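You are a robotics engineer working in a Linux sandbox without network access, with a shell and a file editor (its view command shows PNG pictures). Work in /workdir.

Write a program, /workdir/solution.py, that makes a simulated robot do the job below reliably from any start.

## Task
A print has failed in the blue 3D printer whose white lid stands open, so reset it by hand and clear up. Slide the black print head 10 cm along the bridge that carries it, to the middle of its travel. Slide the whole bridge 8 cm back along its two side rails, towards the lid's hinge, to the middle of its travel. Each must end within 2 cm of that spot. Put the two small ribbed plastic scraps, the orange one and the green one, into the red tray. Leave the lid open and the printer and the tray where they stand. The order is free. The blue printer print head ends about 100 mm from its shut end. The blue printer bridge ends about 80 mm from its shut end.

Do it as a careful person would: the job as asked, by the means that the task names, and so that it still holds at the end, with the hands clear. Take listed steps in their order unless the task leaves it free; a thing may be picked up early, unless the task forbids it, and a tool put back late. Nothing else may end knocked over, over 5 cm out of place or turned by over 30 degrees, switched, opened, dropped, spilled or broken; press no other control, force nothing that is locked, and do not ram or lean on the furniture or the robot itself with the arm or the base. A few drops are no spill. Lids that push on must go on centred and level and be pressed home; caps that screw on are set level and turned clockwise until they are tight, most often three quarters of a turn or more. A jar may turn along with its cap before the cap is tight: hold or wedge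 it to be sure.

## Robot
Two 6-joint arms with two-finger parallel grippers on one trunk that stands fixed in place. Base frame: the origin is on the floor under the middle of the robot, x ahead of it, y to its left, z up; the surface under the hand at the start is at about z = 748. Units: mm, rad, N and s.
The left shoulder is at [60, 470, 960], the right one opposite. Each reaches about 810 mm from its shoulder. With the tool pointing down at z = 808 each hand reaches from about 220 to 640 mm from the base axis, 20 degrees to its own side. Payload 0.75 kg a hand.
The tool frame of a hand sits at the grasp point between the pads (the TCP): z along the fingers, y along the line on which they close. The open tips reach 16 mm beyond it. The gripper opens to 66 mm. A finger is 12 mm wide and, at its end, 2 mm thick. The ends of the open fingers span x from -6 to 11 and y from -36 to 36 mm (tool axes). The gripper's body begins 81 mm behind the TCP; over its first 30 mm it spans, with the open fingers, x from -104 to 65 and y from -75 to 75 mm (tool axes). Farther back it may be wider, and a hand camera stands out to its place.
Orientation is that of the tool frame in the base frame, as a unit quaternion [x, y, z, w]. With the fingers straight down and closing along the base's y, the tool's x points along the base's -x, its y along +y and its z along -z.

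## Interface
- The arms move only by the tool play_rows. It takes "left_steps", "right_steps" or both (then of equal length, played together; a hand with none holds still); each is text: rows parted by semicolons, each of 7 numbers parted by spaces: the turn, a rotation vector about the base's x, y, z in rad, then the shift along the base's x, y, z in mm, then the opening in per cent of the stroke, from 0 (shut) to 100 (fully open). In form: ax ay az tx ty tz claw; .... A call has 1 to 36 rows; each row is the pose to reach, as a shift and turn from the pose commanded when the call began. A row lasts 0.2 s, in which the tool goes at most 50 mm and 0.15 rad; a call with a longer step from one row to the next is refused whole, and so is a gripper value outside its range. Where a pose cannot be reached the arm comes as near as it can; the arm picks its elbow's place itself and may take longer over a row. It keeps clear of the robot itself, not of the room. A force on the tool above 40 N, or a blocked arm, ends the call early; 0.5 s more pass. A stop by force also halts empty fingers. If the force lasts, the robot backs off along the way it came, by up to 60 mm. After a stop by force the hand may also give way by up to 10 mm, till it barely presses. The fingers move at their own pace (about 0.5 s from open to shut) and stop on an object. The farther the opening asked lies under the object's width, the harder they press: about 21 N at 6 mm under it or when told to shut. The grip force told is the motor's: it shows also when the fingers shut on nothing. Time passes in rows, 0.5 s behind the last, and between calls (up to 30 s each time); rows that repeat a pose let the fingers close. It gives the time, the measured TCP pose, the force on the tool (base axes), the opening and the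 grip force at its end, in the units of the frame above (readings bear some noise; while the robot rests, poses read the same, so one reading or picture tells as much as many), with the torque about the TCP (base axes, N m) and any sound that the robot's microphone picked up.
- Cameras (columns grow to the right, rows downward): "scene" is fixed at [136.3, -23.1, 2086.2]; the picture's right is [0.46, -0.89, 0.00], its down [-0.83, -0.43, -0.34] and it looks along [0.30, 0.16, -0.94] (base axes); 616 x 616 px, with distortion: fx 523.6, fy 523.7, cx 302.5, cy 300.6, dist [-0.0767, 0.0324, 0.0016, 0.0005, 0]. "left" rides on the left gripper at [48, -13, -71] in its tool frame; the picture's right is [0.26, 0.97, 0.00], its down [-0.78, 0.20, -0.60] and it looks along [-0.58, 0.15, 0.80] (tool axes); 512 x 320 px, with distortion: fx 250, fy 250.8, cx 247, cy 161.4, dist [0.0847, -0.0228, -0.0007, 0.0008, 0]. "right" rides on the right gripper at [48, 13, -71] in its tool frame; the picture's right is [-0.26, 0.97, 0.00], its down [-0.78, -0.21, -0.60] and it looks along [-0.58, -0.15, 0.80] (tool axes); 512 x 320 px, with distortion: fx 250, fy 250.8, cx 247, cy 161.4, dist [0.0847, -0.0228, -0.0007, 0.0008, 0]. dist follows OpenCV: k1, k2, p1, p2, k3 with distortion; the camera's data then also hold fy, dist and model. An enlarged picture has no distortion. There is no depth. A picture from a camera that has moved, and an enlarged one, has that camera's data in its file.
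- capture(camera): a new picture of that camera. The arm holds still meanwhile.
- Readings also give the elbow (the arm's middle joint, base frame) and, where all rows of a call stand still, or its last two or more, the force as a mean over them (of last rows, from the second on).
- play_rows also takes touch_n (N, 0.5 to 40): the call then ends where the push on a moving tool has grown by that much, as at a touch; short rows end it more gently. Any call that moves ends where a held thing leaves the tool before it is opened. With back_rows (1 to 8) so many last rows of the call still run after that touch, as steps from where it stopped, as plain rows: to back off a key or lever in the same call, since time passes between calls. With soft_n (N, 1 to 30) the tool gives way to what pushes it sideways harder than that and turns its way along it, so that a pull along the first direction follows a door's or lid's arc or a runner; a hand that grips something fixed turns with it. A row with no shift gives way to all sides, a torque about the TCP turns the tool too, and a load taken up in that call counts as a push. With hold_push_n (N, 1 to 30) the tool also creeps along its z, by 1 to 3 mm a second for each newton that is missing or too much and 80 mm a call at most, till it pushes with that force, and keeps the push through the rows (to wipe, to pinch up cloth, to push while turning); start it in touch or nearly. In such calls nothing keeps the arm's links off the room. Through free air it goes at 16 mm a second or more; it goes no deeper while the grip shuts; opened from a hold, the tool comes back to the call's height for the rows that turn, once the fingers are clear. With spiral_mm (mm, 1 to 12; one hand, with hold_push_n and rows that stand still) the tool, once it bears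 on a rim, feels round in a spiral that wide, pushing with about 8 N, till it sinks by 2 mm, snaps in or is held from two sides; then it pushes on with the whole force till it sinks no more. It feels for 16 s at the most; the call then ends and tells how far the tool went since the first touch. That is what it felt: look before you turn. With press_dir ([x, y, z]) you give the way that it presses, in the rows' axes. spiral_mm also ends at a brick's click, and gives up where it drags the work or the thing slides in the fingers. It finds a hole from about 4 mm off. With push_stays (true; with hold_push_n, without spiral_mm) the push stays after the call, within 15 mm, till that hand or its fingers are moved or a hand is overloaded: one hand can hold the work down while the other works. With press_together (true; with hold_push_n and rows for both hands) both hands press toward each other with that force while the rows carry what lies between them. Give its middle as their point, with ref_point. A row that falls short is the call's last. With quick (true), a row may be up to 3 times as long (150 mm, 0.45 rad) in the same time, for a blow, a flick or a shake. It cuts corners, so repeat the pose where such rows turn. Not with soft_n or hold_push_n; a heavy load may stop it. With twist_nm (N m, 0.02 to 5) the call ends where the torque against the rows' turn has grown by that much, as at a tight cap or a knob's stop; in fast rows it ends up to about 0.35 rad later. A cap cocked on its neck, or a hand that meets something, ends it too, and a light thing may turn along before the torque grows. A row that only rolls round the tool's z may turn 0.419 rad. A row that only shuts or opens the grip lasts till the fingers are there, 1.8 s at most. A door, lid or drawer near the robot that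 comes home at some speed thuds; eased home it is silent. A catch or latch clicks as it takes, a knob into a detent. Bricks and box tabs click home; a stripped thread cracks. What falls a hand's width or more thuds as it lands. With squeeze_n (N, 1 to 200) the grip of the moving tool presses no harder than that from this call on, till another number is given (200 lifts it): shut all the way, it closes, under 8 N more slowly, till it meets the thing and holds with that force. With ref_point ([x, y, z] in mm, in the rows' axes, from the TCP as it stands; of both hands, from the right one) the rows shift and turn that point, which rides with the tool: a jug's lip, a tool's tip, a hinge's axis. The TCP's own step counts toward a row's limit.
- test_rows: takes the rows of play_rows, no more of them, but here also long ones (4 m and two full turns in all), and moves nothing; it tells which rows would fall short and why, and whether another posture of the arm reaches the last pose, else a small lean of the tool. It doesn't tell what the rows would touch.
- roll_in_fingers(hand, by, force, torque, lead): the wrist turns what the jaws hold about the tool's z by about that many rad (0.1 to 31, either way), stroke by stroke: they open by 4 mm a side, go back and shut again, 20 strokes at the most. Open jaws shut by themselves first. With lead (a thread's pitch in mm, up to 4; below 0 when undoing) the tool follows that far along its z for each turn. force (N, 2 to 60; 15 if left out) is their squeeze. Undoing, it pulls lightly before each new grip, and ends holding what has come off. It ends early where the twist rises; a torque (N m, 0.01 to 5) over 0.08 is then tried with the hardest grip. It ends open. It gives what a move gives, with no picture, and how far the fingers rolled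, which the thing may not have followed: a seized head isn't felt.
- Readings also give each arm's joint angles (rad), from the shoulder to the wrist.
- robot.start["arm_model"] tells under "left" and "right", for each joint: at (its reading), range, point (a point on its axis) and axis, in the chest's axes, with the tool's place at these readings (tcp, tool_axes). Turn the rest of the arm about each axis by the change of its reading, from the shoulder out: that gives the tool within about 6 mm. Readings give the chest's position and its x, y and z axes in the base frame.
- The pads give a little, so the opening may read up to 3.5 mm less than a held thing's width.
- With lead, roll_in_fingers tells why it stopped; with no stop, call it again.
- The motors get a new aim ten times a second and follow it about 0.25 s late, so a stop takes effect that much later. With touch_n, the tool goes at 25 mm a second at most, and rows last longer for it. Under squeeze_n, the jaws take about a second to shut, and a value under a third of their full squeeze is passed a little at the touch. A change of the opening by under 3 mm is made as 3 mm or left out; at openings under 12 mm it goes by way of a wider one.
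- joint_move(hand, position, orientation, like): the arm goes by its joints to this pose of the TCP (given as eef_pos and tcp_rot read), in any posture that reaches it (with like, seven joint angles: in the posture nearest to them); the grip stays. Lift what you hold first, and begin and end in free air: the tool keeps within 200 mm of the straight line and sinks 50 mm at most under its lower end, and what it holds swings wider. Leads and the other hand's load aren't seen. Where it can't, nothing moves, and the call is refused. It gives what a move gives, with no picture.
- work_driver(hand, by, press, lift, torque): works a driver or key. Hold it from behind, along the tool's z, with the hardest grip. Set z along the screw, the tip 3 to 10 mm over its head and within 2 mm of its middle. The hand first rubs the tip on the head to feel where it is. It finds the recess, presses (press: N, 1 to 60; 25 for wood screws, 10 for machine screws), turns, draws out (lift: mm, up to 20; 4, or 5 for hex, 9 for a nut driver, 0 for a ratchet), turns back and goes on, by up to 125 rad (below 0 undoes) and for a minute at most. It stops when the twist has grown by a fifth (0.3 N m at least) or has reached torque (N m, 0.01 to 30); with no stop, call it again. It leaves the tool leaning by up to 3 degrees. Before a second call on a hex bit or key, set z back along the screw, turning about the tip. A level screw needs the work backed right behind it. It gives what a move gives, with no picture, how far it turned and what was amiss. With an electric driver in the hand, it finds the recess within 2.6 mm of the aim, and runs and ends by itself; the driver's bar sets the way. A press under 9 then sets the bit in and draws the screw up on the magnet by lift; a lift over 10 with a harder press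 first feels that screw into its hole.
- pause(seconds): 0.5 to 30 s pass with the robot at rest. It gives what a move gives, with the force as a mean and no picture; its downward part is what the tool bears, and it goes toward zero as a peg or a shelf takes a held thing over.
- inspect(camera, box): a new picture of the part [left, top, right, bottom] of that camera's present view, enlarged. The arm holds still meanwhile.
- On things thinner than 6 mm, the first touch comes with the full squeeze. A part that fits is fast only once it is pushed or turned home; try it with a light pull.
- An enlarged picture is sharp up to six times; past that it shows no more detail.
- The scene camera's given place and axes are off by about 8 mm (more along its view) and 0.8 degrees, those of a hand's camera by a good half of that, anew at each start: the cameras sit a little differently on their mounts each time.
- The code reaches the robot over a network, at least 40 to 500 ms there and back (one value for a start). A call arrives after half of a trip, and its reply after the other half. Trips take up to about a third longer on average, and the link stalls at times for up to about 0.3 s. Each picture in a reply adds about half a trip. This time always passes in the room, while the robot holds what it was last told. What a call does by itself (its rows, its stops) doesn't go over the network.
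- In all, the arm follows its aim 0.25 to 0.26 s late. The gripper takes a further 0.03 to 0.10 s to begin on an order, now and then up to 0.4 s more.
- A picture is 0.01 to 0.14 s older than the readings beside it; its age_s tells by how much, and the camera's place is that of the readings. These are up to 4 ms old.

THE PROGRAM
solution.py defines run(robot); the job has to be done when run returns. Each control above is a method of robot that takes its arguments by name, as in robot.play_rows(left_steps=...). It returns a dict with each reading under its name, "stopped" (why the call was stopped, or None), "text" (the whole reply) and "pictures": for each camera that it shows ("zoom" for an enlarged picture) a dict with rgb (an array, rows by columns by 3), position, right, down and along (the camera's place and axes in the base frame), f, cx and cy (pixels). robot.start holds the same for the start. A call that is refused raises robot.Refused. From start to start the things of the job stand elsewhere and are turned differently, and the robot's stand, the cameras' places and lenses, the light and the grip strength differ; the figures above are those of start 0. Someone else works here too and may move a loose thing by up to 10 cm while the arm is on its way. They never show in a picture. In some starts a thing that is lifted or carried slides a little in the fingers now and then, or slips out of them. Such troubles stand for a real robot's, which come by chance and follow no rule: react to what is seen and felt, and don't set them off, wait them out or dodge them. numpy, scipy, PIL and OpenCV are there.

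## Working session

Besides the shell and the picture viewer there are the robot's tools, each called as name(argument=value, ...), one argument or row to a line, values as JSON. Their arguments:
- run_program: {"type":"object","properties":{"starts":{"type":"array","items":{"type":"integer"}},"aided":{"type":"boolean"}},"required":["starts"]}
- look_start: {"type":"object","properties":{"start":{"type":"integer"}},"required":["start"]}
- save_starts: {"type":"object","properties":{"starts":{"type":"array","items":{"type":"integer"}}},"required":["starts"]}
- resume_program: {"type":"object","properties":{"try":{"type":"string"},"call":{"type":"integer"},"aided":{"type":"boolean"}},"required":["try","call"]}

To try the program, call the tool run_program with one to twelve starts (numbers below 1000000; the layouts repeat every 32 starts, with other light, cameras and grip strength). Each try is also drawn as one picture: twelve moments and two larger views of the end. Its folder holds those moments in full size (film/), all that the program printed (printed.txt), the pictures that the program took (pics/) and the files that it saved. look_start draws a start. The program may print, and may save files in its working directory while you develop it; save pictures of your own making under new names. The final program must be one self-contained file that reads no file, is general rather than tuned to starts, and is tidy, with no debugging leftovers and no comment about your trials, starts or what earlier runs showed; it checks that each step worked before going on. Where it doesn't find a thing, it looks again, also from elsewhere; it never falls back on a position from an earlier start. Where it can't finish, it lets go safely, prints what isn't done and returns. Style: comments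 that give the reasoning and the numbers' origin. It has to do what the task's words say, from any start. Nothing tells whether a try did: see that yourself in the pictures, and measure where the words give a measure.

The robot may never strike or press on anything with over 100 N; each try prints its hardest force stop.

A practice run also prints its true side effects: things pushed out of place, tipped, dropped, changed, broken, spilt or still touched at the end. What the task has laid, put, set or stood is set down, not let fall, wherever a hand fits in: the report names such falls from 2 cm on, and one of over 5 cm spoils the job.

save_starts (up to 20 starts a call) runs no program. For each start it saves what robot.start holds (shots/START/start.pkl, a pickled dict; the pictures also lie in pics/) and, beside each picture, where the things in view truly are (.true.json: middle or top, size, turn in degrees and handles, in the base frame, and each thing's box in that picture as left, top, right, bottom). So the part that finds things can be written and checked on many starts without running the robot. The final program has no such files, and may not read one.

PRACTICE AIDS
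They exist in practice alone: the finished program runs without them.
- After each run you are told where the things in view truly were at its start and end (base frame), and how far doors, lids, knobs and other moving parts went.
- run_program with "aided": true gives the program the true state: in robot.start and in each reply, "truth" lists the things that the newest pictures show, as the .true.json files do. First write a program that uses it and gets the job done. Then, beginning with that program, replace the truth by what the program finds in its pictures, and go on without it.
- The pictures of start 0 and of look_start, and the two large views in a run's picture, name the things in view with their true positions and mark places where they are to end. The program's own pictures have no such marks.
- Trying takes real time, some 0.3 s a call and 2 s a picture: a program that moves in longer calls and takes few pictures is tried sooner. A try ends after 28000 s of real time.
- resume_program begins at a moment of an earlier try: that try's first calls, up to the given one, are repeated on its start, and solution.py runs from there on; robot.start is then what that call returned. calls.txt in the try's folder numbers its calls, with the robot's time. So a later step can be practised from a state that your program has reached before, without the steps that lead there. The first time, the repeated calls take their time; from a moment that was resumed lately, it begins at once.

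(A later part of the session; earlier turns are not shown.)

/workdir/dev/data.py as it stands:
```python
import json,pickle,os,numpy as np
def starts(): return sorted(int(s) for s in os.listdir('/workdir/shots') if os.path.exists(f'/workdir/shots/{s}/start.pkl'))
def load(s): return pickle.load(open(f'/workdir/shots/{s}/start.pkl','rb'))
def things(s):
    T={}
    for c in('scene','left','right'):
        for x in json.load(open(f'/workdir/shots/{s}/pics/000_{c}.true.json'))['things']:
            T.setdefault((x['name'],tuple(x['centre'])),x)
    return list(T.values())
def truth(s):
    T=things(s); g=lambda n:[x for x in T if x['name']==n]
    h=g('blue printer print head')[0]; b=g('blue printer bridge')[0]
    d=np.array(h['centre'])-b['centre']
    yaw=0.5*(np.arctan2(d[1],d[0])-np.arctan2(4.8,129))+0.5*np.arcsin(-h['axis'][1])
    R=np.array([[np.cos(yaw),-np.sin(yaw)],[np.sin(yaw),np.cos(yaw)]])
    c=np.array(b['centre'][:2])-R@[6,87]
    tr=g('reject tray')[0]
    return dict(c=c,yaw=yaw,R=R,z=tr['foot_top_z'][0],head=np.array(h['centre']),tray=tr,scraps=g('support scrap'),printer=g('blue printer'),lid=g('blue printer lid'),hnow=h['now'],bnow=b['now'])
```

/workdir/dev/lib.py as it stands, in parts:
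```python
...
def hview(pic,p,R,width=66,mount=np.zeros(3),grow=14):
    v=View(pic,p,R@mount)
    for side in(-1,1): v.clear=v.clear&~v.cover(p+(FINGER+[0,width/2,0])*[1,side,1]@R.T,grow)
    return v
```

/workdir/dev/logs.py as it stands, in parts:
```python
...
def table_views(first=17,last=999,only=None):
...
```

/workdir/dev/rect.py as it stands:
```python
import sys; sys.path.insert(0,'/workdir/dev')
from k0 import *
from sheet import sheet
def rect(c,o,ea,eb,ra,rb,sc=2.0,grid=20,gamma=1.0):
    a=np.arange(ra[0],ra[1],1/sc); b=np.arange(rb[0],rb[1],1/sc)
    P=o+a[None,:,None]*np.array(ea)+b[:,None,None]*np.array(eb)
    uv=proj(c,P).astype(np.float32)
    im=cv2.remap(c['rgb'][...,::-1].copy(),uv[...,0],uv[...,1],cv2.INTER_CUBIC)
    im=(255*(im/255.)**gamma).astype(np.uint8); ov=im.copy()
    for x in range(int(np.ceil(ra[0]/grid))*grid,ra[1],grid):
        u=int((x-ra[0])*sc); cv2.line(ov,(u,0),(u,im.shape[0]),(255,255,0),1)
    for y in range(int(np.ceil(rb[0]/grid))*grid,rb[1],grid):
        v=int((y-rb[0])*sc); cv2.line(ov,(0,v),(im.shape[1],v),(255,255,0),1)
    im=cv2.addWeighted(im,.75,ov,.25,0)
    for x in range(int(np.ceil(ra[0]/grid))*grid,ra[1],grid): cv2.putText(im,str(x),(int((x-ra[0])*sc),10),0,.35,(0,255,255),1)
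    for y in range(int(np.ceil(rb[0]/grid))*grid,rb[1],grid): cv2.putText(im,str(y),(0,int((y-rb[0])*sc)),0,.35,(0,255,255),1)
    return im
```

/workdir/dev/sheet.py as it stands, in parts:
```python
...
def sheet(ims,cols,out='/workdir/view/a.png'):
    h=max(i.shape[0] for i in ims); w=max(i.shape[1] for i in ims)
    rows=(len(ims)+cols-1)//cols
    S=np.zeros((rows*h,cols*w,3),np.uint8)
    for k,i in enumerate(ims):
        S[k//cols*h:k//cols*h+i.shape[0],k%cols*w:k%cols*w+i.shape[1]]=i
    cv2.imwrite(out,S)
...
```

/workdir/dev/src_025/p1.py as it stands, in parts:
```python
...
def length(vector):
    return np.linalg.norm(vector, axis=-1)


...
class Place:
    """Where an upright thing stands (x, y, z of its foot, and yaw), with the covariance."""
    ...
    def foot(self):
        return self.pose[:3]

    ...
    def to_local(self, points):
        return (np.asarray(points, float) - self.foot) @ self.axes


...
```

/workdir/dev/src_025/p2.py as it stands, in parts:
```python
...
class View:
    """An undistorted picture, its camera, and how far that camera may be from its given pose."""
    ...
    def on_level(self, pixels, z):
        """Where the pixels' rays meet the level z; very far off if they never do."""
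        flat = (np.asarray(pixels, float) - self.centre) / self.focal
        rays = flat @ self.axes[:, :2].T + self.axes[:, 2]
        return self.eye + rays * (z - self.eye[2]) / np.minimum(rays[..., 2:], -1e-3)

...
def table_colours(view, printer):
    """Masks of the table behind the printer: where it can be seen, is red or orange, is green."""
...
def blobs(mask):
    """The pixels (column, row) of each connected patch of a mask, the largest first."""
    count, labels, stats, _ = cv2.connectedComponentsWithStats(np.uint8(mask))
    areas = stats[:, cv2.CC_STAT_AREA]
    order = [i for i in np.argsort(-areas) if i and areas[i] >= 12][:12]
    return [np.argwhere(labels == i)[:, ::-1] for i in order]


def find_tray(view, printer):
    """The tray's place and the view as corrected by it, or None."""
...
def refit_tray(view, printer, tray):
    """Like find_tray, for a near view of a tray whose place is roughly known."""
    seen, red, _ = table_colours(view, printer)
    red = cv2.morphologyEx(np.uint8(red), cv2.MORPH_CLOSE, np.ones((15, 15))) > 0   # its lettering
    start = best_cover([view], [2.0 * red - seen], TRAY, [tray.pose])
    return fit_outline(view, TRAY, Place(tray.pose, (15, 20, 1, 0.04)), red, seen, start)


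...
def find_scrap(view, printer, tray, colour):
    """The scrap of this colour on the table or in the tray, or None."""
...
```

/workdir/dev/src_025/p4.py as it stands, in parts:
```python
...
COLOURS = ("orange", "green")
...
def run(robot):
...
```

```bash
cd /workdir && cat dev/sheet.py; cat dev/lib.py; ls runs/025_start516/pics/*.png | sed 's/.*\///' | tr '\n' ' '; cat runs/025_start516/pics/078_left.json
```

```text
import cv2,numpy as np,sys
def sheet(ims,cols,out='/workdir/view/a.png'):
    h=max(i.shape[0] for i in ims); w=max(i.shape[1] for i in ims)
    rows=(len(ims)+cols-1)//cols
    S=np.zeros((rows*h,cols*w,3),np.uint8)
    for k,i in enumerate(ims):
        S[k//cols*h:k//cols*h+i.shape[0],k%cols*w:k%cols*w+i.shape[1]]=i
    cv2.imwrite(out,S)
if __name__=='__main__':
    for b in range(0,16,8):
        ims=[]
        for s in range(b,b+8):
            i=cv2.imread(f'shots/{s}/pics/000_scene.png'); i=cv2.resize(i,(480,480),interpolation=cv2.INTER_AREA)
            cv2.putText(i,str(s),(5,25),0,0.9,(0,255,255),2); ims.append(i)
        sheet(ims,4,f'view/scene{b}.png')
import sys,time,glob; sys.path.insert(0,'/workdir/dev')
from data import *
from sheet import sheet
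exec(''.join(open(f).read() for f in sorted(glob.glob('/workdir/src/p?.py'))))
np.set_printoptions(precision=1,suppress=True,linewidth=200)
wrapd=lambda a,p=180:(a+p/2)%p-p/2
def img(v): return np.uint8(v.rgb[...,::-1]).copy()
def dots(im,v,pts,col=(0,255,255),r=1):
    for u in v.project(pts):
        if np.abs(u).max()<5000: cv2.circle(im,(int(round(u[0])),int(round(u[1]))),r,col,-1)
    return im
def draw(im,v,prism,place,col=(0,255,255)):
    return dots(im,v,place.to_base(prism.outline(place.to_local(v.eye),10)[0]),col)
def label(im,t): cv2.putText(im,str(t),(5,im.shape[0]-8),0,.6,(0,255,255),1); return im
def tpose(d,h): return np.array(d[h+'_eef_pos']),Rotation.from_quat(d[h+'_tcp_rot']).as_matrix()
def hview(pic,p,R,width=66,mount=np.zeros(3),grow=14):
    v=View(pic,p,R@mount)
    for side in(-1,1): v.clear=v.clear&~v.cover(p+(FINGER+[0,width/2,0])*[1,side,1]@R.T,grow)
    return v
000_left.png 000_right.png 000_scene.png 002_left.png 005_left.png 023_left.png 025_left.png 038_left.png 041_left.png 053_left.png 055_left.png 067_left.png 069_zoom.png 070_zoom.png 073_left.png 075_left.png 078_left.png 080_zoom.png 085_left.png 087_left.png 090_left.png 092_zoom.png 096_left.png 098_left.png 101_zoom.png 105_left.png 107_left.png 110_zoom.png 112_right.png 115_right.png 125_zoom.png 146_zoom.png 149_left.png 151_left.png 153_left.png 156_zoom.png 159_left.png 162_left.png 164_zoom.png 166_left.png 169_left.png 171_left.png 173_zoom.png 176_left.png 178_left.png 180_left.png 182_left.png 192_zoom.png 209_zoom.png 210_zoom.png 214_left.png 216_left.png 218_left.png 220_zoom.png 223_right.png 225_right.png 233_zoom.png 255_zoom.png 257_right.png 259_right.png 267_zoom.png 289_zoom.png 291_right.png 293_right.png 304_zoom.png 325_zoom.png 327_right.png 329_right.png 339_zoom.png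 361_zoom.png 363_right.png 365_right.png 375_zoom.png 396_zoom.png 398_right.png 400_right.png 410_zoom.png 429_zoom.png 431_right.png 433_right.png 442_zoom.png {"position": [319.6, -42.4, 951.3], "right": [-0.9447, 0.3208, -0.0681], "down": [0.1625, 0.6383, 0.7524], "along": [0.2848, 0.6998, -0.6552], "f": 250.0, "cx": 247.0, "cy": 161.4, "fy": 250.8, "dist": [0.0847, -0.0228, -0.0007, 0.0008, 0], "model": "radial", "age_s": 0.026}
```

```bash
cd /workdir && python - <<'E'
import sys; sys.path.insert(0,'dev')
import cv2
from sheet import sheet
names='075_left 078_left 087_left 090_left 098_left 107_left 112_right 115_right 151_left 153_left 162_left 225_right'.split()
ims=[]
for n in names:
    i=cv2.imread(f'runs/025_start516/pics/{n}.png'); cv2.putText(i,n,(5,310),0,.6,(0,255,255),1); ims.append(i)
sheet(ims,3)
E
```

```text
(no output)
```

View /workdir/view/a.png

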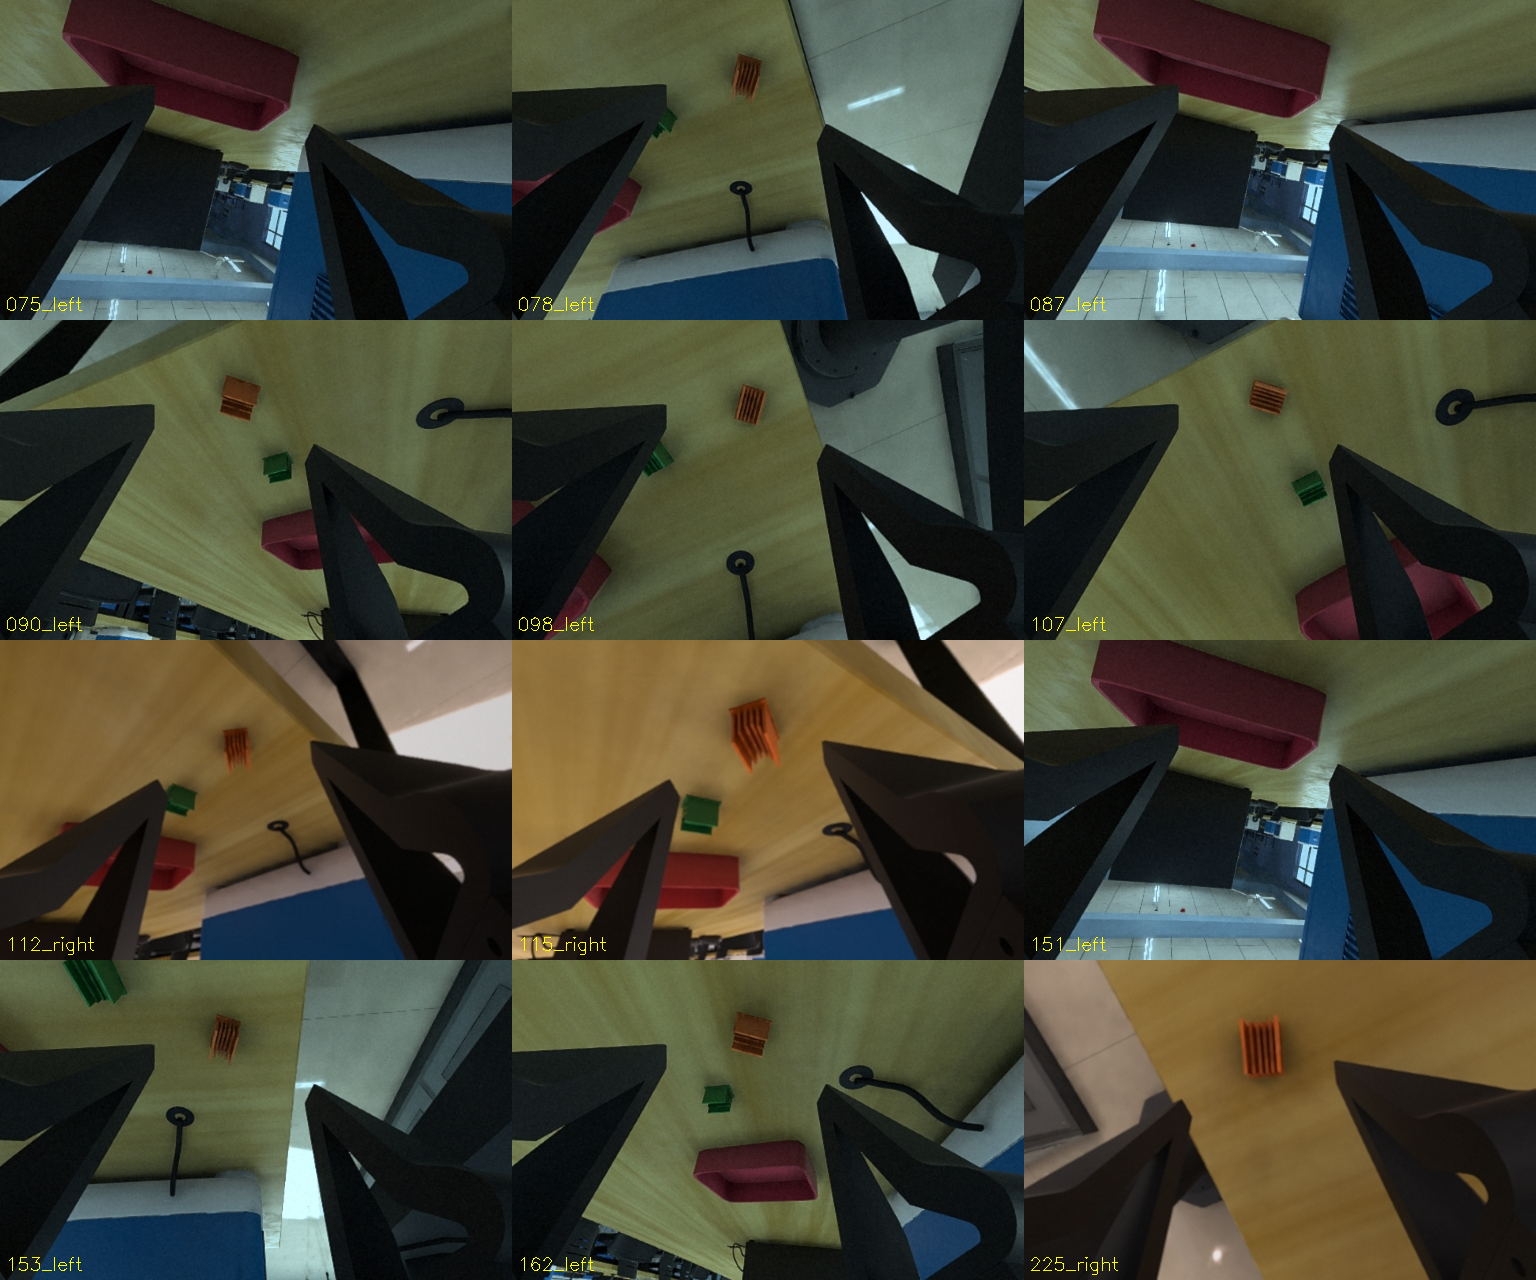

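```bash
cd /workdir && cat dev/data.py dev/logs.py dev/colstats.py; python - <<'E'
import sys; sys.path.insert(0,'dev')
from lib import *
import json
from PIL import Image
def pic(run,n):
    d=json.load(open(f'runs/{run}/pics/{n}.json')); d['rgb']=np.array(Image.open(f'runs/{run}/pics/{n}.png').convert('RGB')); return d
pr=Place([561,493,756,np.radians(3)])
for n,sc in [('078_left',(367,64,764)),('090_left',(367,64,764)),('098_left',(367,64,764)),('107_left',(367,64,764)),('112_right',(367,64,764)),('070_zoom',(367,64,764))]:
    v=View(pic('025_start516',n))
    seen,red,green=table_colours(v,pr)
    rows,columns=np.indices(v.clear.shape)
    spots = pr.to_local(v.on_level(np.stack([columns, rows], -1), pr.foot[2] + 15))
    t=seen&(spots[...,0]>-220)
    wood=t&(v.redness>0)&(v.redness<.55)
    print(n,'table',t.sum(),np.percentile(v.redness[t],[5,25,50,75,95]).round(2).tolist(),'yel',np.median(v.yellowness[t]).round(2),'wood',wood.sum(),np.median(v.redness[wood]).round(2),'red',red.sum())
    m=t&(v.redness>np.median(v.redness[t])+.2)
    for b in blobs(m)[:3]:
        print('   blob',len(b),b.mean(0),np.percentile(v.redness[b[:,1],b[:,0]],[10,50,90]).round(2).tolist(),np.median(v.yellowness[b[:,1],b[:,0]]).round(2))
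E
```

```text
import json,pickle,os,numpy as np
def starts(): return sorted(int(s) for s in os.listdir('/workdir/shots') if os.path.exists(f'/workdir/shots/{s}/start.pkl'))
def load(s): return pickle.load(open(f'/workdir/shots/{s}/start.pkl','rb'))
def things(s):
    T={}
    for c in('scene','left','right'):
        for x in json.load(open(f'/workdir/shots/{s}/pics/000_{c}.true.json'))['things']:
            T.setdefault((x['name'],tuple(x['centre'])),x)
    return list(T.values())
def truth(s):
    T=things(s); g=lambda n:[x for x in T if x['name']==n]
    h=g('blue printer print head')[0]; b=g('blue printer bridge')[0]
    d=np.array(h['centre'])-b['centre']
    yaw=0.5*(np.arctan2(d[1],d[0])-np.arctan2(4.8,129))+0.5*np.arcsin(-h['axis'][1])
    R=np.array([[np.cos(yaw),-np.sin(yaw)],[np.sin(yaw),np.cos(yaw)]])
    c=np.array(b['centre'][:2])-R@[6,87]
    tr=g('reject tray')[0]
    return dict(c=c,yaw=yaw,R=R,z=tr['foot_top_z'][0],head=np.array(h['centre']),tray=tr,scraps=g('support scrap'),printer=g('blue printer'),lid=g('blue printer lid'),hnow=h['now'],bnow=b['now'])
from lib import *
def getlog(d):
    st,L=pickle.load(open(f'/workdir/runs/{d}/log.pkl','rb')); return st,L
def raw(e): return np.uint8(e['pic']['rgb'][...,::-1]).copy()
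if __name__=='__main__':
    ims=[]
    for a in sys.argv[1:]:
        d,ks=a.split(':'); st,L=getlog(d)
        for k in ks.split(','):
            im=raw(L[int(k)])
            if im.shape[0]>320: im=cv2.resize(im,(320,320),interpolation=cv2.INTER_AREA)
            ims.append(label(im,f'{d[4:]} {k}'))
    sheet(ims,3)
class Rb: pass
def replay(d):
    """views of a run as the program would have built them"""
    st,L=getlog(d); r=Rb(); r.start=st; A={h:Arm(r,h) for h in('left','right')}
    V0={h:A[h].view(st['pictures'][h]) for h in A}
    for e in L:
        if e['cam']=='scene': e['view']=View(e['pic'])
        else:
            a=A[e['cam']]; a.read(e['read']); e['view']=a.view(e['pic']); e['p'],e['R'],e['w'],e['mount']=a.position,a.axes,a.width,a.mount
    return st,V0,L
def tplace(d):
    s=int(d.split('start')[1])
    t=truth(s); return Place([*t['c'],t['z'],t['yaw']])
def jobplace(e,k):
    d=e['job'][k]
    if d is None: return None
    p=Place(d['pose']); p.covariance=d['covariance']; return p
def table_views(first=17,last=999,only=None):
    import os
    for d in sorted(os.listdir('/workdir/runs')):
        if not first<=int(d[:3])<=last or not os.path.exists(f'/workdir/runs/{d}/log.pkl') or only and not any(d.endswith(o) for o in only): continue
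        f=f'/workdir/dev/tv/{d}.pkl'
        if not os.path.exists(f):
            os.makedirs('/workdir/dev/tv',exist_ok=True); st,V0,L=replay(d); out=[]
            for k,e in enumerate(L):
                if {'look_at_printer','align_scene'}&set(e['by']): continue
                del e['view']; e['k']=k; e['d']=d; out.append(e)
            pickle.dump(out,open(f,'wb'))
        for e in pickle.load(open(f,'rb')):
            e['view']=v=View(e['pic']) if e['cam']=='scene' else hview(e['pic'],e['p'],e['R'],e['w'],e['mount'],6)
            e['P'],e['T']=jobplace(e,'printer'),jobplace(e,'tray')
            if e['cam']=='scene' or 'look_down_at' in e['by']:
                fit=find_tray(v,e['P'])
                if fit: e['T'],e['view']=fit
            e['scraps']=[np.array(x['centre']) for x in e['truth'] or [] if 'scrap' in x['name']]
            yield e
import sys; sys.path.insert(0,'dev')
from rect import *
from data import *
def chroma(rgb):
    L=np.log(cv2.GaussianBlur(rgb.astype(np.float32),(0,0),0.7)+8); return L[...,0]-L[...,1],L[...,1]-L[...,2]
rows=[]
for s in starts():
    c=load(s)['pictures']['scene']; a,b=chroma(c['rgb'])
    T=json.load(open(f'shots/{s}/pics/000_scene.true.json'))['things']; r={}
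    for t in T:
        if t['name'] in('support scrap','reject tray'):
            l,u,rr,d=t['box']; A=a[u:d,l:rr].ravel(); B=b[u:d,l:rr].ravel()
            wa,wb=np.median(a[u-8:d+8,l-8:rr+8]),np.median(b[u-8:d+8,l-8:rr+8])
            if t['name']=='reject tray': k=A>np.percentile(A,50); r['tray']=(np.median(A[k]),np.median(B[k]))
            elif A.mean()<wa: k=A<np.percentile(A,35); r['green']=(np.median(A[k]),np.median(B[k])); r['wood']=(wa,wb)
            else: k=A>np.percentile(A,65); r['orange']=(np.median(A[k]),np.median(B[k]))
    k=(a+b<-0.8); r['blue']=(np.median(a[k]),np.median(b[k]))
    if len(r)<5: print(s,r.keys()); continue
    rows.append([r[n] for n in('wood','orange','tray','green','blue')])
X=np.array(rows); np.set_printoptions(precision=2,suppress=True)
for i,n in enumerate(('wood','orange','tray','green','blue')): print(n,np.percentile(X[:,i,0],[0,10,50,90,100]),np.percentile(X[:,i,1],[0,10,50,90,100]))
for n,D in(('orange-wood',X[:,1]-X[:,0]),('tray-wood',X[:,2]-X[:,0]),('orange-tray',X[:,1]-X[:,2]),('green-wood',X[:,3]-X[:,0])): print(n,np.percentile(D[:,0],[0,10,50,90,100]),np.percentile(D[:,1],[0,10,50,90,100]))
078_left table 42130 [-0.09, -0.07, -0.06, -0.05, 0.13] yel 0.39 wood 1207 0.32 red 1126
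   blob 880 [112.  205.5] [0.43, 0.69, 0.92] -0.08
   blob 832 [232.9  79.2] [0.22, 0.43, 0.59] 0.49
   blob 380 [ 24.5 186. ] [0.53, 0.79, 1.0] -0.21
090_left table 60958 [-0.1, -0.08, -0.06, -0.05, 0.53] yel 0.4 wood 857 0.26 red 3022
   blob 2570 [292.1 220.2] [0.6, 0.7, 0.98] -0.12
   blob 558 [240.1  88.6] [0.28, 0.53, 0.64] 0.65
   blob 422 [371.3 225.1] [0.54, 0.83, 1.05] -0.22
098_left table 59781 [-0.09, -0.07, -0.05, -0.04, -0.01] yel 0.43 wood 1076 0.37 red 1513
   blob 1409 [ 75.8 271.8] [0.55, 0.68, 0.94] -0.1
   blob 786 [237.5  85.4] [0.26, 0.44, 0.6] 0.49
   blob 218 [ 19.  188.6] [0.64, 0.67, 0.71] -0.05
107_left table 81357 [-0.09, -0.07, -0.05, -0.04, 0.66] yel 0.44 wood 1044 0.39 red 5682
   blob 3007 [302.  286.8] [0.62, 0.68, 0.85] -0.15
   blob 2975 [407.2 269.2] [0.61, 0.73, 1.03] -0.21
   blob 693 [245.2  81. ] [0.27, 0.48, 0.61] 0.53
112_right table 49211 [0.19, 0.21, 0.23, 0.24, 0.7] yel 0.57 wood 45646 0.23 red 3226
   blob 1842 [172.9 222.1] [0.7, 1.03, 1.37] 0.17
   blob 684 [235.8 111.8] [0.48, 0.73, 0.86] 0.8
   blob 497 [107. 228.] [0.57, 0.97, 1.33] 0.05
070_zoom table 175717 [0.13, 0.14, 0.16, 0.18, 0.94] yel 0.51 wood 163080 0.16 red 12527
   blob 12171 [279.1 215.7] [0.86, 0.96, 1.12] -0.16
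   blob 457 [321.4 456.4] [0.48, 0.65, 0.87] 0.5
```

```bash
cd /workdir && cat > dev/t_cast.py <<'E'
from lib import *
import json,os
from PIL import Image
from multiprocessing import Pool
def pic(f):
    d=json.load(open(f[:-4]+'.json')); d['rgb']=np.array(Image.open(f).convert('RGB')); return d
def one(run):
    out={}
    for f in sorted(glob.glob(f'{run}/pics/*.png')):
        cam=f.split('_')[-1][:-4]; cam='scene' if cam=='zoom' else cam
        if len(out.get(cam,[]))>=4 or not os.path.exists(f[:-4]+'.json'): continue
        try: v=View(pic(f))
        except Exception as e: continue
        r,c=np.indices(v.clear.shape); s=v.on_level(np.stack([c,r],-1),750)
        t=v.clear&(s[...,0]>380)&(s[...,0]<800)&(s[...,1]>-500)&(s[...,1]<200)&(v.rgb.max(-1)>60)&(v.yellowness>0.2)&(v.yellowness-v.redness>-0.1)
        if t.sum()>15000: out.setdefault(cam,[]).append([np.median(v.redness[t]),np.median(v.yellowness[t]),np.median(v.rgb[t].max(-1))])
    return [(int(run.split('start')[-1].split('/')[-1]),cam,*np.median(x,0)) for cam,x in out.items()]
if __name__=='__main__':
    runs={int(r.split('start')[1]):r for r in sorted(glob.glob('/workdir/runs/*_start*')) if r.split('start')[1].isdigit()}
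    for r in glob.glob('/workdir/shots/*'): runs.setdefault(int(r.split('/')[-1]),r)
    R=sum(Pool(os.cpu_count()).map(one,runs.values()),[])
    pickle.dump(R,open('/workdir/dev/casts.pkl','wb'))
    for cam in('scene','left','right'):
        X=np.array([r[2:] for r in R if r[1]==cam]); print(cam,len(X),[np.percentile(X[:,i],[0,2,10,50,90,98,100]).round(2).tolist() for i in range(3)],X.std(0).round(3).tolist())
    for i in(2,3,4):
        S=sorted(R,key=lambda r:r[i]); print([(r[0],r[1],round(float(r[i]),2)) for r in S[:6]+S[-6:]])
E
nproc; cd dev && time python t_cast.py
```

```text
2
scene 134 [[0.03, 0.05, 0.12, 0.21, 0.32, 0.37, 0.39], [0.2, 0.21, 0.23, 0.4, 0.58, 0.77, 0.84], [96.78, 107.46, 121.43, 146.67, 180.93, 194.32, 233.86]] [0.07500000298023224, 0.14000000059604645, 23.982999801635742]
left 37 [[-0.06, 0.01, 0.07, 0.19, 0.3, 0.32, 0.34], [0.22, 0.22, 0.24, 0.39, 0.57, 0.62, 0.66], [94.16, 103.79, 120.21, 141.15, 163.83, 191.06, 198.98]] [0.08799999952316284, 0.11900000274181366, 21.3700008392334]
right 129 [[-0.01, 0.03, 0.1, 0.18, 0.29, 0.35, 0.39], [0.21, 0.21, 0.24, 0.38, 0.59, 0.68, 0.75], [114.15, 120.03, 131.31, 162.1, 194.17, 214.45, 227.57]] [0.07699999958276749, 0.13199999928474426, 24.106000900268555]
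[(516, 'left', -0.06), (287, 'right', -0.01), (428, 'right', 0.01), (249, 'right', 0.03), (334, 'scene', 0.03), (515, 'scene', 0.03), (1, 'scene', 0.37), (107, 'scene', 0.38), (422, 'right', 0.38), (7, 'scene', 0.38), (10, 'scene', 0.39), (107, 'right', 0.39)]
[(238, 'scene', 0.2), (337, 'scene', 0.2), (317, 'right', 0.21), (271, 'scene', 0.21), (256, 'right', 0.21), (429, 'right', 0.21), (41, 'scene', 0.73), (36, 'right', 0.75), (264, 'scene', 0.76), (332, 'scene', 0.78), (36, 'scene', 0.78), (445, 'scene', 0.84)]
[(516, 'left', 94.16), (55, 'scene', 96.78), (266, 'scene', 103.97), (226, 'scene', 106.18), (420, 'left', 107.53), (32, 'scene', 108.12), (512, 'right', 212.28), (247, 'scene', 215.72), (479, 'right', 217.21), (63, 'right', 222.57), (247, 'right', 227.57), (479, 'scene', 233.86)]
real	0m36.933s
user	1m0.828s
sys	0m4.954s
```

```bash
cd /workdir && cat runs/025_start515/calls.txt | awk '{printf "%s:%s:%s ", $1,$2,substr($4,1,4)}' ; echo; ls runs/025_start515/pics/*.png | sed 's/.*\///' | tr '\n' ' '; cat dev/wrap.py
```

```text
1:3.0:play 2:3.2:capt 3:4.9:play 4:5.1:capt 5:6.8:play 6:8.5:play 7:9.7:play 8:10.8:play 9:11.6:play 10:13.1:play 11:14.2:play 12:15.0:play 13:16.1:play 14:17.3:play 15:18.1:play 16:19.8:play 17:21.2:play 18:22.6:play 19:22.8:capt 20:24.9:play 21:25.0:capt 22:26.6:play 23:27.8:play 24:28.9:play 25:30.1:play 26:31.9:play 27:33.0:play 28:34.6:play 29:35.9:play 30:37.8:play 31:37.9:capt 32:40.8:play 33:41.0:capt 34:42.3:play 35:43.5:play 36:44.4:play 37:47.8:play 38:50.5:play 39:51.7:play 40:53.7:play 41:55.9:play 42:56.1:capt 43:58.9:play 44:59.0:capt 45:60.5:play 46:61.8:play 47:65.0:play 48:68.0:play 49:69.2:play 50:71.8:play 51:72.8:play 52:74.8:play 53:76.9:play 54:77.0:capt 55:79.9:play 56:80.1:insp 57:80.3:insp 58:85.4:play 59:85.5:capt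 60:88.9:play 61:89.0:capt 62:91.2:play 63:91.3:capt 64:93.1:play 65:94.1:play 66:95.2:play 67:96.2:play 68:97.3:play 69:98.4:play 70:100.0:play 71:101.0:play 72:102.6:play 73:105.9:play 74:106.0:insp 75:111.6:play 76:111.7:capt 77:115.8:play 78:115.9:capt 79:117.9:play 80:118.0:capt 81:119.8:play 82:120.9:play 83:121.7:play 84:122.8:play 85:123.8:play 86:125.3:play 87:127.2:play 88:130.4:play 89:130.6:insp 90:136.1:play 91:136.3:capt 92:140.5:play 93:140.6:capt 94:142.6:play 95:142.7:capt 96:144.4:play 97:145.4:play 98:146.4:play 99:147.4:play 100:148.4:play 101:149.3:play 102:150.7:play 103:150.8:insp 104:152.7:play 105:157.2:play 106:158.0:play 107:159.1:play 108:160.1:play 109:161.1:play 110:162.0:play 111:162.8:play 112:164.0:play 113:165.1:play 114:166.3:play 115:167.3:play 116:168.5:play 117:169.3:play 118:170.6:play 119:172.2:play 120:173.4:play 121:174.7:play 122:179.1:play 123:179.3:insp 124:179.8:insp 125:185.4:play 126:185.6:capt 127:188.4:play 128:188.5:capt 129:190.5:play 130:190.7:capt 131:192.4:play 132:193.8:play 133:194.8:play 134:195.7:play 135:196.9:play 136:197.9:play 137:199.2:play 138:200.1:play 139:201.5:play 140:201.6:insp 141:203.5:play 142:207.7:play 143:208.8:play 144:209.9:play 145:211.0:play 146:212.2:play 147:213.4:play 148:214.4:play 149:215.5:play 150:216.5:play 151:217.8:play 152:218.8:play 153:219.7:play 154:221.3:play 155:223.3:play 156:224.2:play 157:225.2:play 158:226.4:play 159:231.1:play 160:231.2:insp 161:231.7:insp 
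000_left.png 000_right.png 000_scene.png 002_left.png 004_left.png 023_left.png 025_left.png 038_left.png 040_left.png 052_left.png 054_left.png 067_left.png 070_zoom.png 071_zoom.png 074_right.png 076_right.png 079_right.png 092_zoom.png 095_right.png 097_right.png 100_right.png 110_zoom.png 113_right.png 115_right.png 117_right.png 126_zoom.png 149_zoom.png 150_zoom.png 153_right.png 155_right.png 158_right.png 169_zoom.png 191_zoom.png 192_zoom.png 

# ---- dev recorder (never part of the final file)
import pickle as _pk, time as _tm, traceback as _tb
np.set_printoptions(precision=1, suppress=True, linewidth=200)
_LOG = []; _TRUTH = {}
_run = run
class _Spy:
    def __init__(s, r): s.r = r; s.start = r.start; s.Refused = r.Refused; s.last = r.start; s.n = 0; s.np = 0; s.note(r.start)
    def note(s, rep):
        for x in rep.get('truth') or []:
            if 'now' in x: _TRUTH[x['name']] = x['now']
    def play_rows(s, **k):
        s.n += 1; s.last = rep = s.r.play_rows(**k); return rep
    def _pic(s, rep, name, cam):
        s.n += 1; s.note(rep)
        _LOG.append(dict(cam=cam, pic=rep['pictures'][name], truth=rep.get('truth'), read={k: v for k, v in s.last.items() if k not in ('pictures', 'truth')}, job=copy.deepcopy({k: getattr(getattr(_JOB[0], k), '__dict__', None) for k in ('printer', 'tray')}), by=[f.name for f in _tb.extract_stack()[-7:-2]]))
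        print(f'  #{s.n} pic{len(_LOG)-1} {cam}', [(k[13:], v) for k, v in _TRUTH.items() if k[13:16] in ('pri', 'bri', 'lif')] if cam == 'left' else '')
        return rep
    def capture(s, camera): return s._pic(s.r.capture(camera=camera), camera, camera)
    def inspect(s, camera, box): return s._pic(s.r.inspect(camera=camera, box=box), 'zoom', camera)
_JOB = []; _init = Job.__init__
def _i(self, robot): _JOB.append(self); _init(self, robot)
Job.__init__ = _i
_follow = Arm.follow
def _f(self, postures, pace, free=True):
    try: _follow(self, postures, pace, free)
    finally:
        p = self.forward(postures[-1])[2]; r = self.robot.last
        print(f'  #{self.robot.n} {self.hand[0]} {_tb.extract_stack()[-3].name[:9]:9s} to', p.round(0), 'err', self.position - p, 'way', ''.join('+' if c > 0 else '-' for c in postures[-1] - postures[-2]),
              'lead', np.int32(1000 * (self.aim - self.posture)), 'F', np.int32(r[self.hand + '_force']), 'w', self.width, 'bend %.2f' % (self.posture[2] - KINK))
Arm.follow = _f
def run(robot):
    spy = _Spy(robot); t = _tm.process_time()
    try: _run(spy)
    except Exception: print(_tb.format_exc())
    print('calls', spy.n, 'pics', len(_LOG), 't', spy.last['t'], 'cpu %.0f' % (_tm.process_time() - t))
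    _pk.dump((robot.start, _LOG), open('log.pkl', 'wb'))
    print(' ' * 3000)
```

View /workdir/runs/025_start515/film.png

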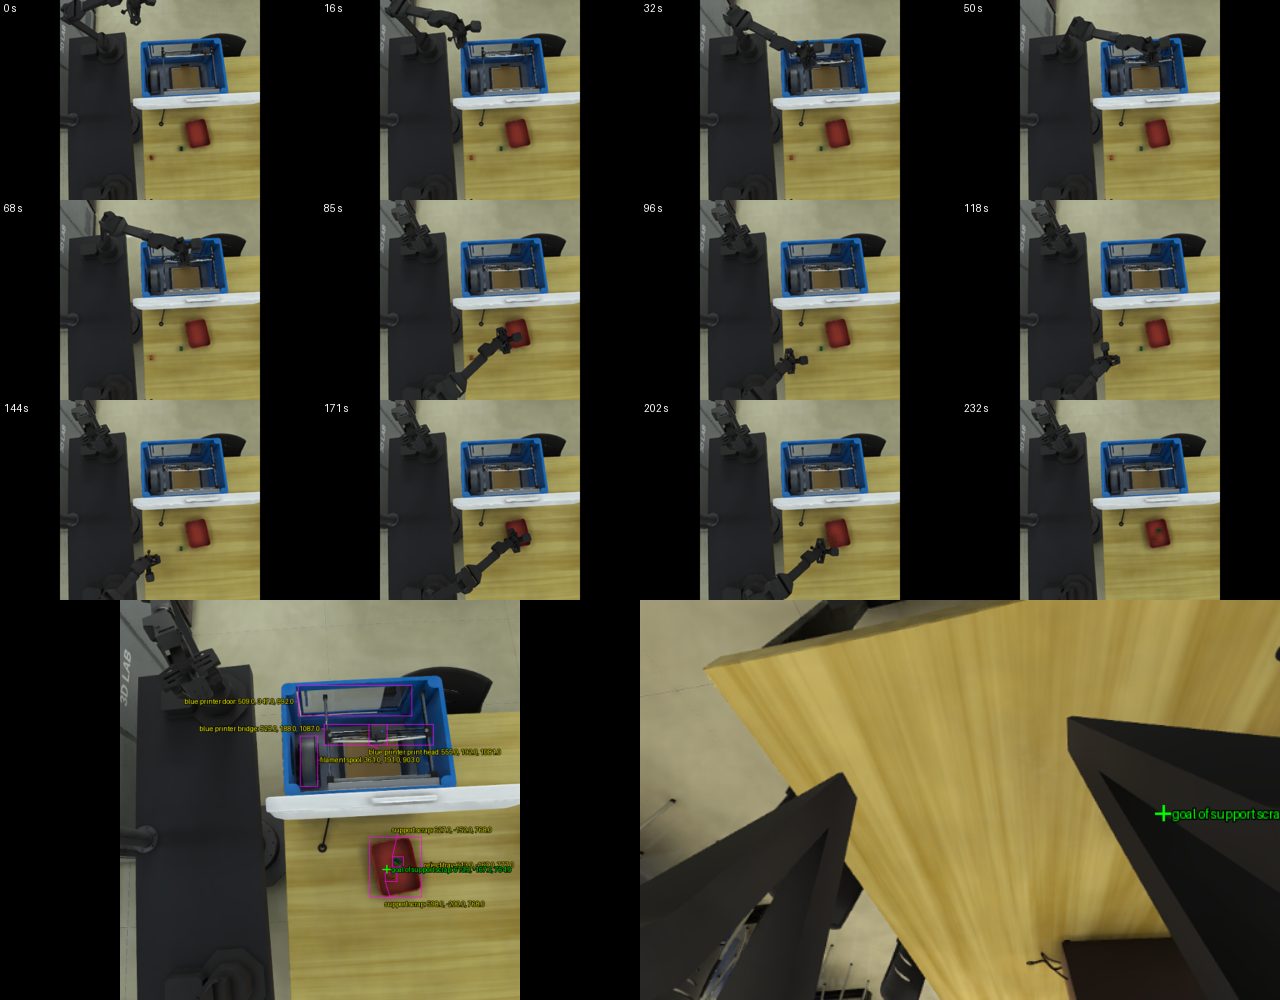

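```bash
cd /workdir && python dev/colstats.py; cat dev/t_scrap2.py; cat dev/ed.py; ls dev/tv | wc -l; du -sh dev/tv; grep -n "def table_colours" -A16 src/p2.py
```

```text
wood [0.08 0.12 0.21 0.35 0.41] [0.08 0.13 0.34 0.61 0.69]
orange [0.57 0.65 0.75 0.87 0.95] [0.21 0.46 0.69 0.94 1.16]
tray [0.81 0.87 0.96 1.11 1.22] [-0.19 -0.09  0.09  0.3   0.42]
green [-0.88 -0.84 -0.7  -0.54 -0.25] [0.42 0.5  0.62 0.77 0.88]
blue [-1.3  -1.04 -0.79 -0.69 -0.62] [-0.64 -0.59 -0.52 -0.46 -0.38]
orange-wood [0.31 0.43 0.52 0.65 0.72] [-0.18  0.02  0.35  0.54  0.9 ]
tray-wood [0.47 0.63 0.75 0.9  1.  ] [-0.78 -0.51 -0.29 -0.05  0.12]
orange-tray [-0.42 -0.32 -0.22 -0.12 -0.05] [0.27 0.4  0.58 0.83 1.03]
green-wood [-1.21 -1.05 -0.91 -0.76 -0.43] [-0.08  0.05  0.28  0.46  0.63]
from logs import *
ims=[]; n=0; stats={}
for e in table_views(int(sys.argv[1]),int(sys.argv[2]) if len(sys.argv)>2 else 999):
    if 'face_tray' in e['by']: continue
    v,P,T=e['view'],e['P'],e['T']; found=[]
    for c in COLOURS:
        s=find_scrap(v,P,T,c)
        if s is None: continue
        found.append(s); d=min([length(s.foot[:2]-t[:2]) for t in e['scraps']]+[999]); n+=1
        if d>35: print('FALSE',e['d'],e['k'],e['cam'],c,s.foot,'%.2f %.3f'%(s.scale,s.misfit),in_tray(T,s.foot),int(d)); ims.append((e,s.foot+8*UP,'F'))
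        else: stats.setdefault((e['cam']=='scene',c,in_tray(T,s.foot)),[]).append([s.scale,s.misfit])
    for t in e['scraps']:
        u=v.project(t)
        if lookup(v.clear,u[None])[0]>.9 and not any(length(s.foot[:2]-t[:2])<35 for s in found): print('MISS',e['d'],e['k'],e['cam'],t,in_tray(T,t)); ims.append((e,t,'M'))
    if ims and type(ims[-1]) is tuple:
        for i,x in enumerate(ims):
            if type(x) is tuple:
                x0,y0=np.clip(np.int32(v.project(x[1]))-50,0,np.array(v.clear.shape[::-1])-100); ims[i]=label(cv2.resize(img(v)[y0:y0+100,x0:x0+100],(200,200)),f"{x[2]} {e['d'][9:]} {e['k']}")
np.set_printoptions(precision=2)
for k,r in sorted(stats.items()): print(k,len(r),'scale',np.percentile(np.array(r)[:,0],[0,10,50,100]),'misfit',np.percentile(np.array(r)[:,1],[50,90,100]))
if ims: sheet(ims[:32],8)
def sub(f,a,b,n=1):
    f='/workdir/src/'+f+'.py'; s=open(f).read(); assert s.count(a)==n,(f,a,s.count(a)); open(f,'w').write(s.replace(a,b))
def between(f,a,b,new):
    f='/workdir/src/'+f+'.py'; s=open(f).read(); i=s.index(a); j=s.index(b,i) if b else len(s); open(f,'w').write(s[:i]+new+s[j:])
30
310M	dev/tv
235:def table_colours(view, printer):
236-    """Masks of the table behind the printer: where it can be seen, is red or orange, is green."""
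237-    rows, columns = np.indices(view.clear.shape)
238-    spots = printer.to_local(view.on_level(np.stack([columns, rows], -1), printer.foot[2] + 15))
239-    seen = view.clear & (length(spots[..., :2] - [50, -450]) < 520)     # all that an arm reaches
240-    for corners in (PRINTER.corners * [1, 1, 1.2] - 72 * UP, LID_CORNERS):
241-        seen &= ~view.cover(printer.to_base(corners), 2)
242-    wood = seen & (spots[..., 0] > -220) & (view.redness > 0) & (view.redness < 0.55)
243-    # The tray and the orange scrap are redder than the wood by at least 0.45 and 0.35.
244-    wood_redness = np.median(view.redness[wood]) if wood.sum() > 200 else 0.3
245-    red = view.redness > max(wood_redness + 0.27, 0.42)
246-    green = (view.redness < -0.22) & (view.yellowness > 0.1)
247-    seen &= red | green | (view.rgb.max(-1) > 50)       # the robot's black arms hide the rest
248-    return seen, red & seen, green & seen
249-
250-
251-def blobs(mask):
```

```bash
cd /workdir && cat > dev/t_cast2.py <<'E'
import lib
from logs import *
from multiprocessing import Pool
import os
C={(r[0],r[1]):r[2] for r in pickle.load(open('/workdir/dev/casts.pkl','rb'))}
CASES=[(None,0,1),(-0.06,-0.1,0.7),(-0.16,0.1,0.8),(0.43,0.1,1),(0.53,-0.2,0.7),(None,-0.25,1),(None,0.25,1)]
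def run(d):
    out=[]
    for e in table_views(0,999,[d]):
        if 'face_tray' in e['by'] or e['k']%2 and e['cam']=='scene': continue
        w=C.get((int(d.split('start')[1]),e['cam']),0.2); base=e['pic']['rgb'].astype(np.float32); ref={}
        for ci,(red,yel,gain) in enumerate(CASES):
            g=np.exp([0 if red is None else 1.06*(red-w),0,-yel])*gain; g/=max(1,g.max())
            pic=dict(e['pic'],rgb=np.clip(base*g,0,255))
            v=View(pic) if e['cam']=='scene' else hview(pic,e['p'],e['R'],e['w'],e['mount'],6)
            P,T=e['P'],e['T']
            if e['cam']=='scene':
                fit=find_tray(v,P); r=None if fit is None else fit[0].foot
                if fit: T,v=fit
                ref.setdefault('tray',r); out.append((ci,'tray',d,e['k'],e['cam'],r,ref['tray'],None))
            if 'measure_tray' in e['by']:
                fit=refit_tray(v,P,T); r=None if fit is None or fit[0].covariance.max()>81 else fit[0].foot
                ref.setdefault('refit',r); out.append((ci,'refit',d,e['k'],e['cam'],r,ref['refit'],None)); continue
            for c in COLOURS:
                s=find_scrap(v,P,T,c); r=None if s is None else s.foot; ref.setdefault(c,r)
                out.append((ci,c,d,e['k'],e['cam'],r,ref[c],None if r is None else min([length(r[:2]-t[:2]) for t in e['scraps']]+[999])))
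    return out
if __name__=='__main__':
    ds=[d for d in sorted(os.listdir('/workdir/runs')) if int(d[:3]) in(20,24) and os.path.exists(f'/workdir/runs/{d}/log.pkl')]
    R=sum(Pool(2).map(run,ds),[]); pickle.dump(R,open(sys.argv[1],'wb'))
    for ci,c in enumerate(CASES):
        print(c)
        for what in('tray','refit','orange','green'):
            for sc in(True,False):
                X=[r for r in R if r[0]==ci and r[1]==what and (r[4]=='scene')==sc]
                if not X: continue
                dev=[length(r[5][:2]-r[6][:2]) for r in X if r[5] is not None and r[6] is not None]
                print('   %-6s %s n %d found %d false %d dev90 %.1f max %.1f'%(what,'scene' if sc else 'hand ',len(X),sum(r[5] is not None for r in X),sum((r[7] or 0)>35 for r in X),*np.percentile(dev or [0],[90,100])))
E
cd dev && time python t_cast2.py old.pkl
```

```text
(None, 0, 1)
   tray   scene n 107 found 103 false 0 dev90 0.0 max 0.0
   refit  hand  n 50 found 49 false 0 dev90 0.0 max 0.0
   orange scene n 107 found 90 false 2 dev90 0.0 max 0.0
   orange hand  n 121 found 80 false 9 dev90 0.0 max 0.0
   green  scene n 107 found 88 false 2 dev90 0.0 max 0.0
   green  hand  n 121 found 88 false 3 dev90 0.0 max 0.0
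(-0.06, -0.1, 0.7)
   tray   scene n 107 found 82 false 0 dev90 17.9 max 25.1
   refit  hand  n 50 found 20 false 0 dev90 7.5 max 34.0
   orange scene n 107 found 52 false 5 dev90 16.1 max 153.4
   orange hand  n 121 found 47 false 11 dev90 34.6 max 253.7
   green  scene n 107 found 88 false 3 dev90 12.1 max 18.8
   green  hand  n 121 found 87 false 3 dev90 2.4 max 10.9
(-0.16, 0.1, 0.8)
   tray   scene n 107 found 29 false 0 dev90 28.7 max 36.3
   refit  hand  n 50 found 11 false 0 dev90 43.6 max 54.8
   orange scene n 107 found 11 false 3 dev90 24.4 max 30.3
   orange hand  n 121 found 4 false 1 dev90 212.7 max 303.5
   green  scene n 107 found 101 false 15 dev90 14.3 max 28.2
   green  hand  n 121 found 89 false 13 dev90 3.5 max 768.9
(0.43, 0.1, 1)
   tray   scene n 107 found 102 false 0 dev90 3.4 max 8.1
   refit  hand  n 50 found 49 false 0 dev90 0.5 max 1.2
   orange scene n 107 found 88 false 2 dev90 3.0 max 5.6
   orange hand  n 121 found 79 false 10 dev90 3.1 max 17.9
   green  scene n 107 found 88 false 2 dev90 3.2 max 8.1
   green  hand  n 121 found 84 false 4 dev90 3.4 max 40.2
(0.53, -0.2, 0.7)
   tray   scene n 107 found 96 false 0 dev90 2.8 max 5.5
   refit  hand  n 50 found 49 false 0 dev90 0.7 max 1.7
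   orange scene n 107 found 83 false 2 dev90 2.9 max 275.0
   orange hand  n 121 found 76 false 8 dev90 2.5 max 36.8
   green  scene n 107 found 87 false 2 dev90 3.2 max 19.7
   green  hand  n 121 found 78 false 4 dev90 5.0 max 60.2
(None, -0.25, 1)
   tray   scene n 107 found 103 false 0 dev90 1.9 max 7.8
   refit  hand  n 50 found 48 false 0 dev90 1.3 max 6.3
   orange scene n 107 found 88 false 0 dev90 1.8 max 7.0
   orange hand  n 121 found 82 false 9 dev90 2.0 max 92.6
   green  scene n 107 found 88 false 2 dev90 1.8 max 5.9
   green  hand  n 121 found 87 false 3 dev90 0.3 max 2.6
(None, 0.25, 1)
   tray   scene n 107 found 103 false 0 dev90 0.5 max 2.8
   refit  hand  n 50 found 49 false 0 dev90 0.1 max 0.2
   orange scene n 107 found 91 false 1 dev90 1.6 max 10.2
   orange hand  n 121 found 78 false 11 dev90 3.3 max 72.3
   green  scene n 107 found 88 false 2 dev90 0.5 max 2.1
   green  hand  n 121 found 88 false 3 dev90 0.0 max 0.0
real	3m24.558s
user	6m17.815s
sys	0m11.600s
```

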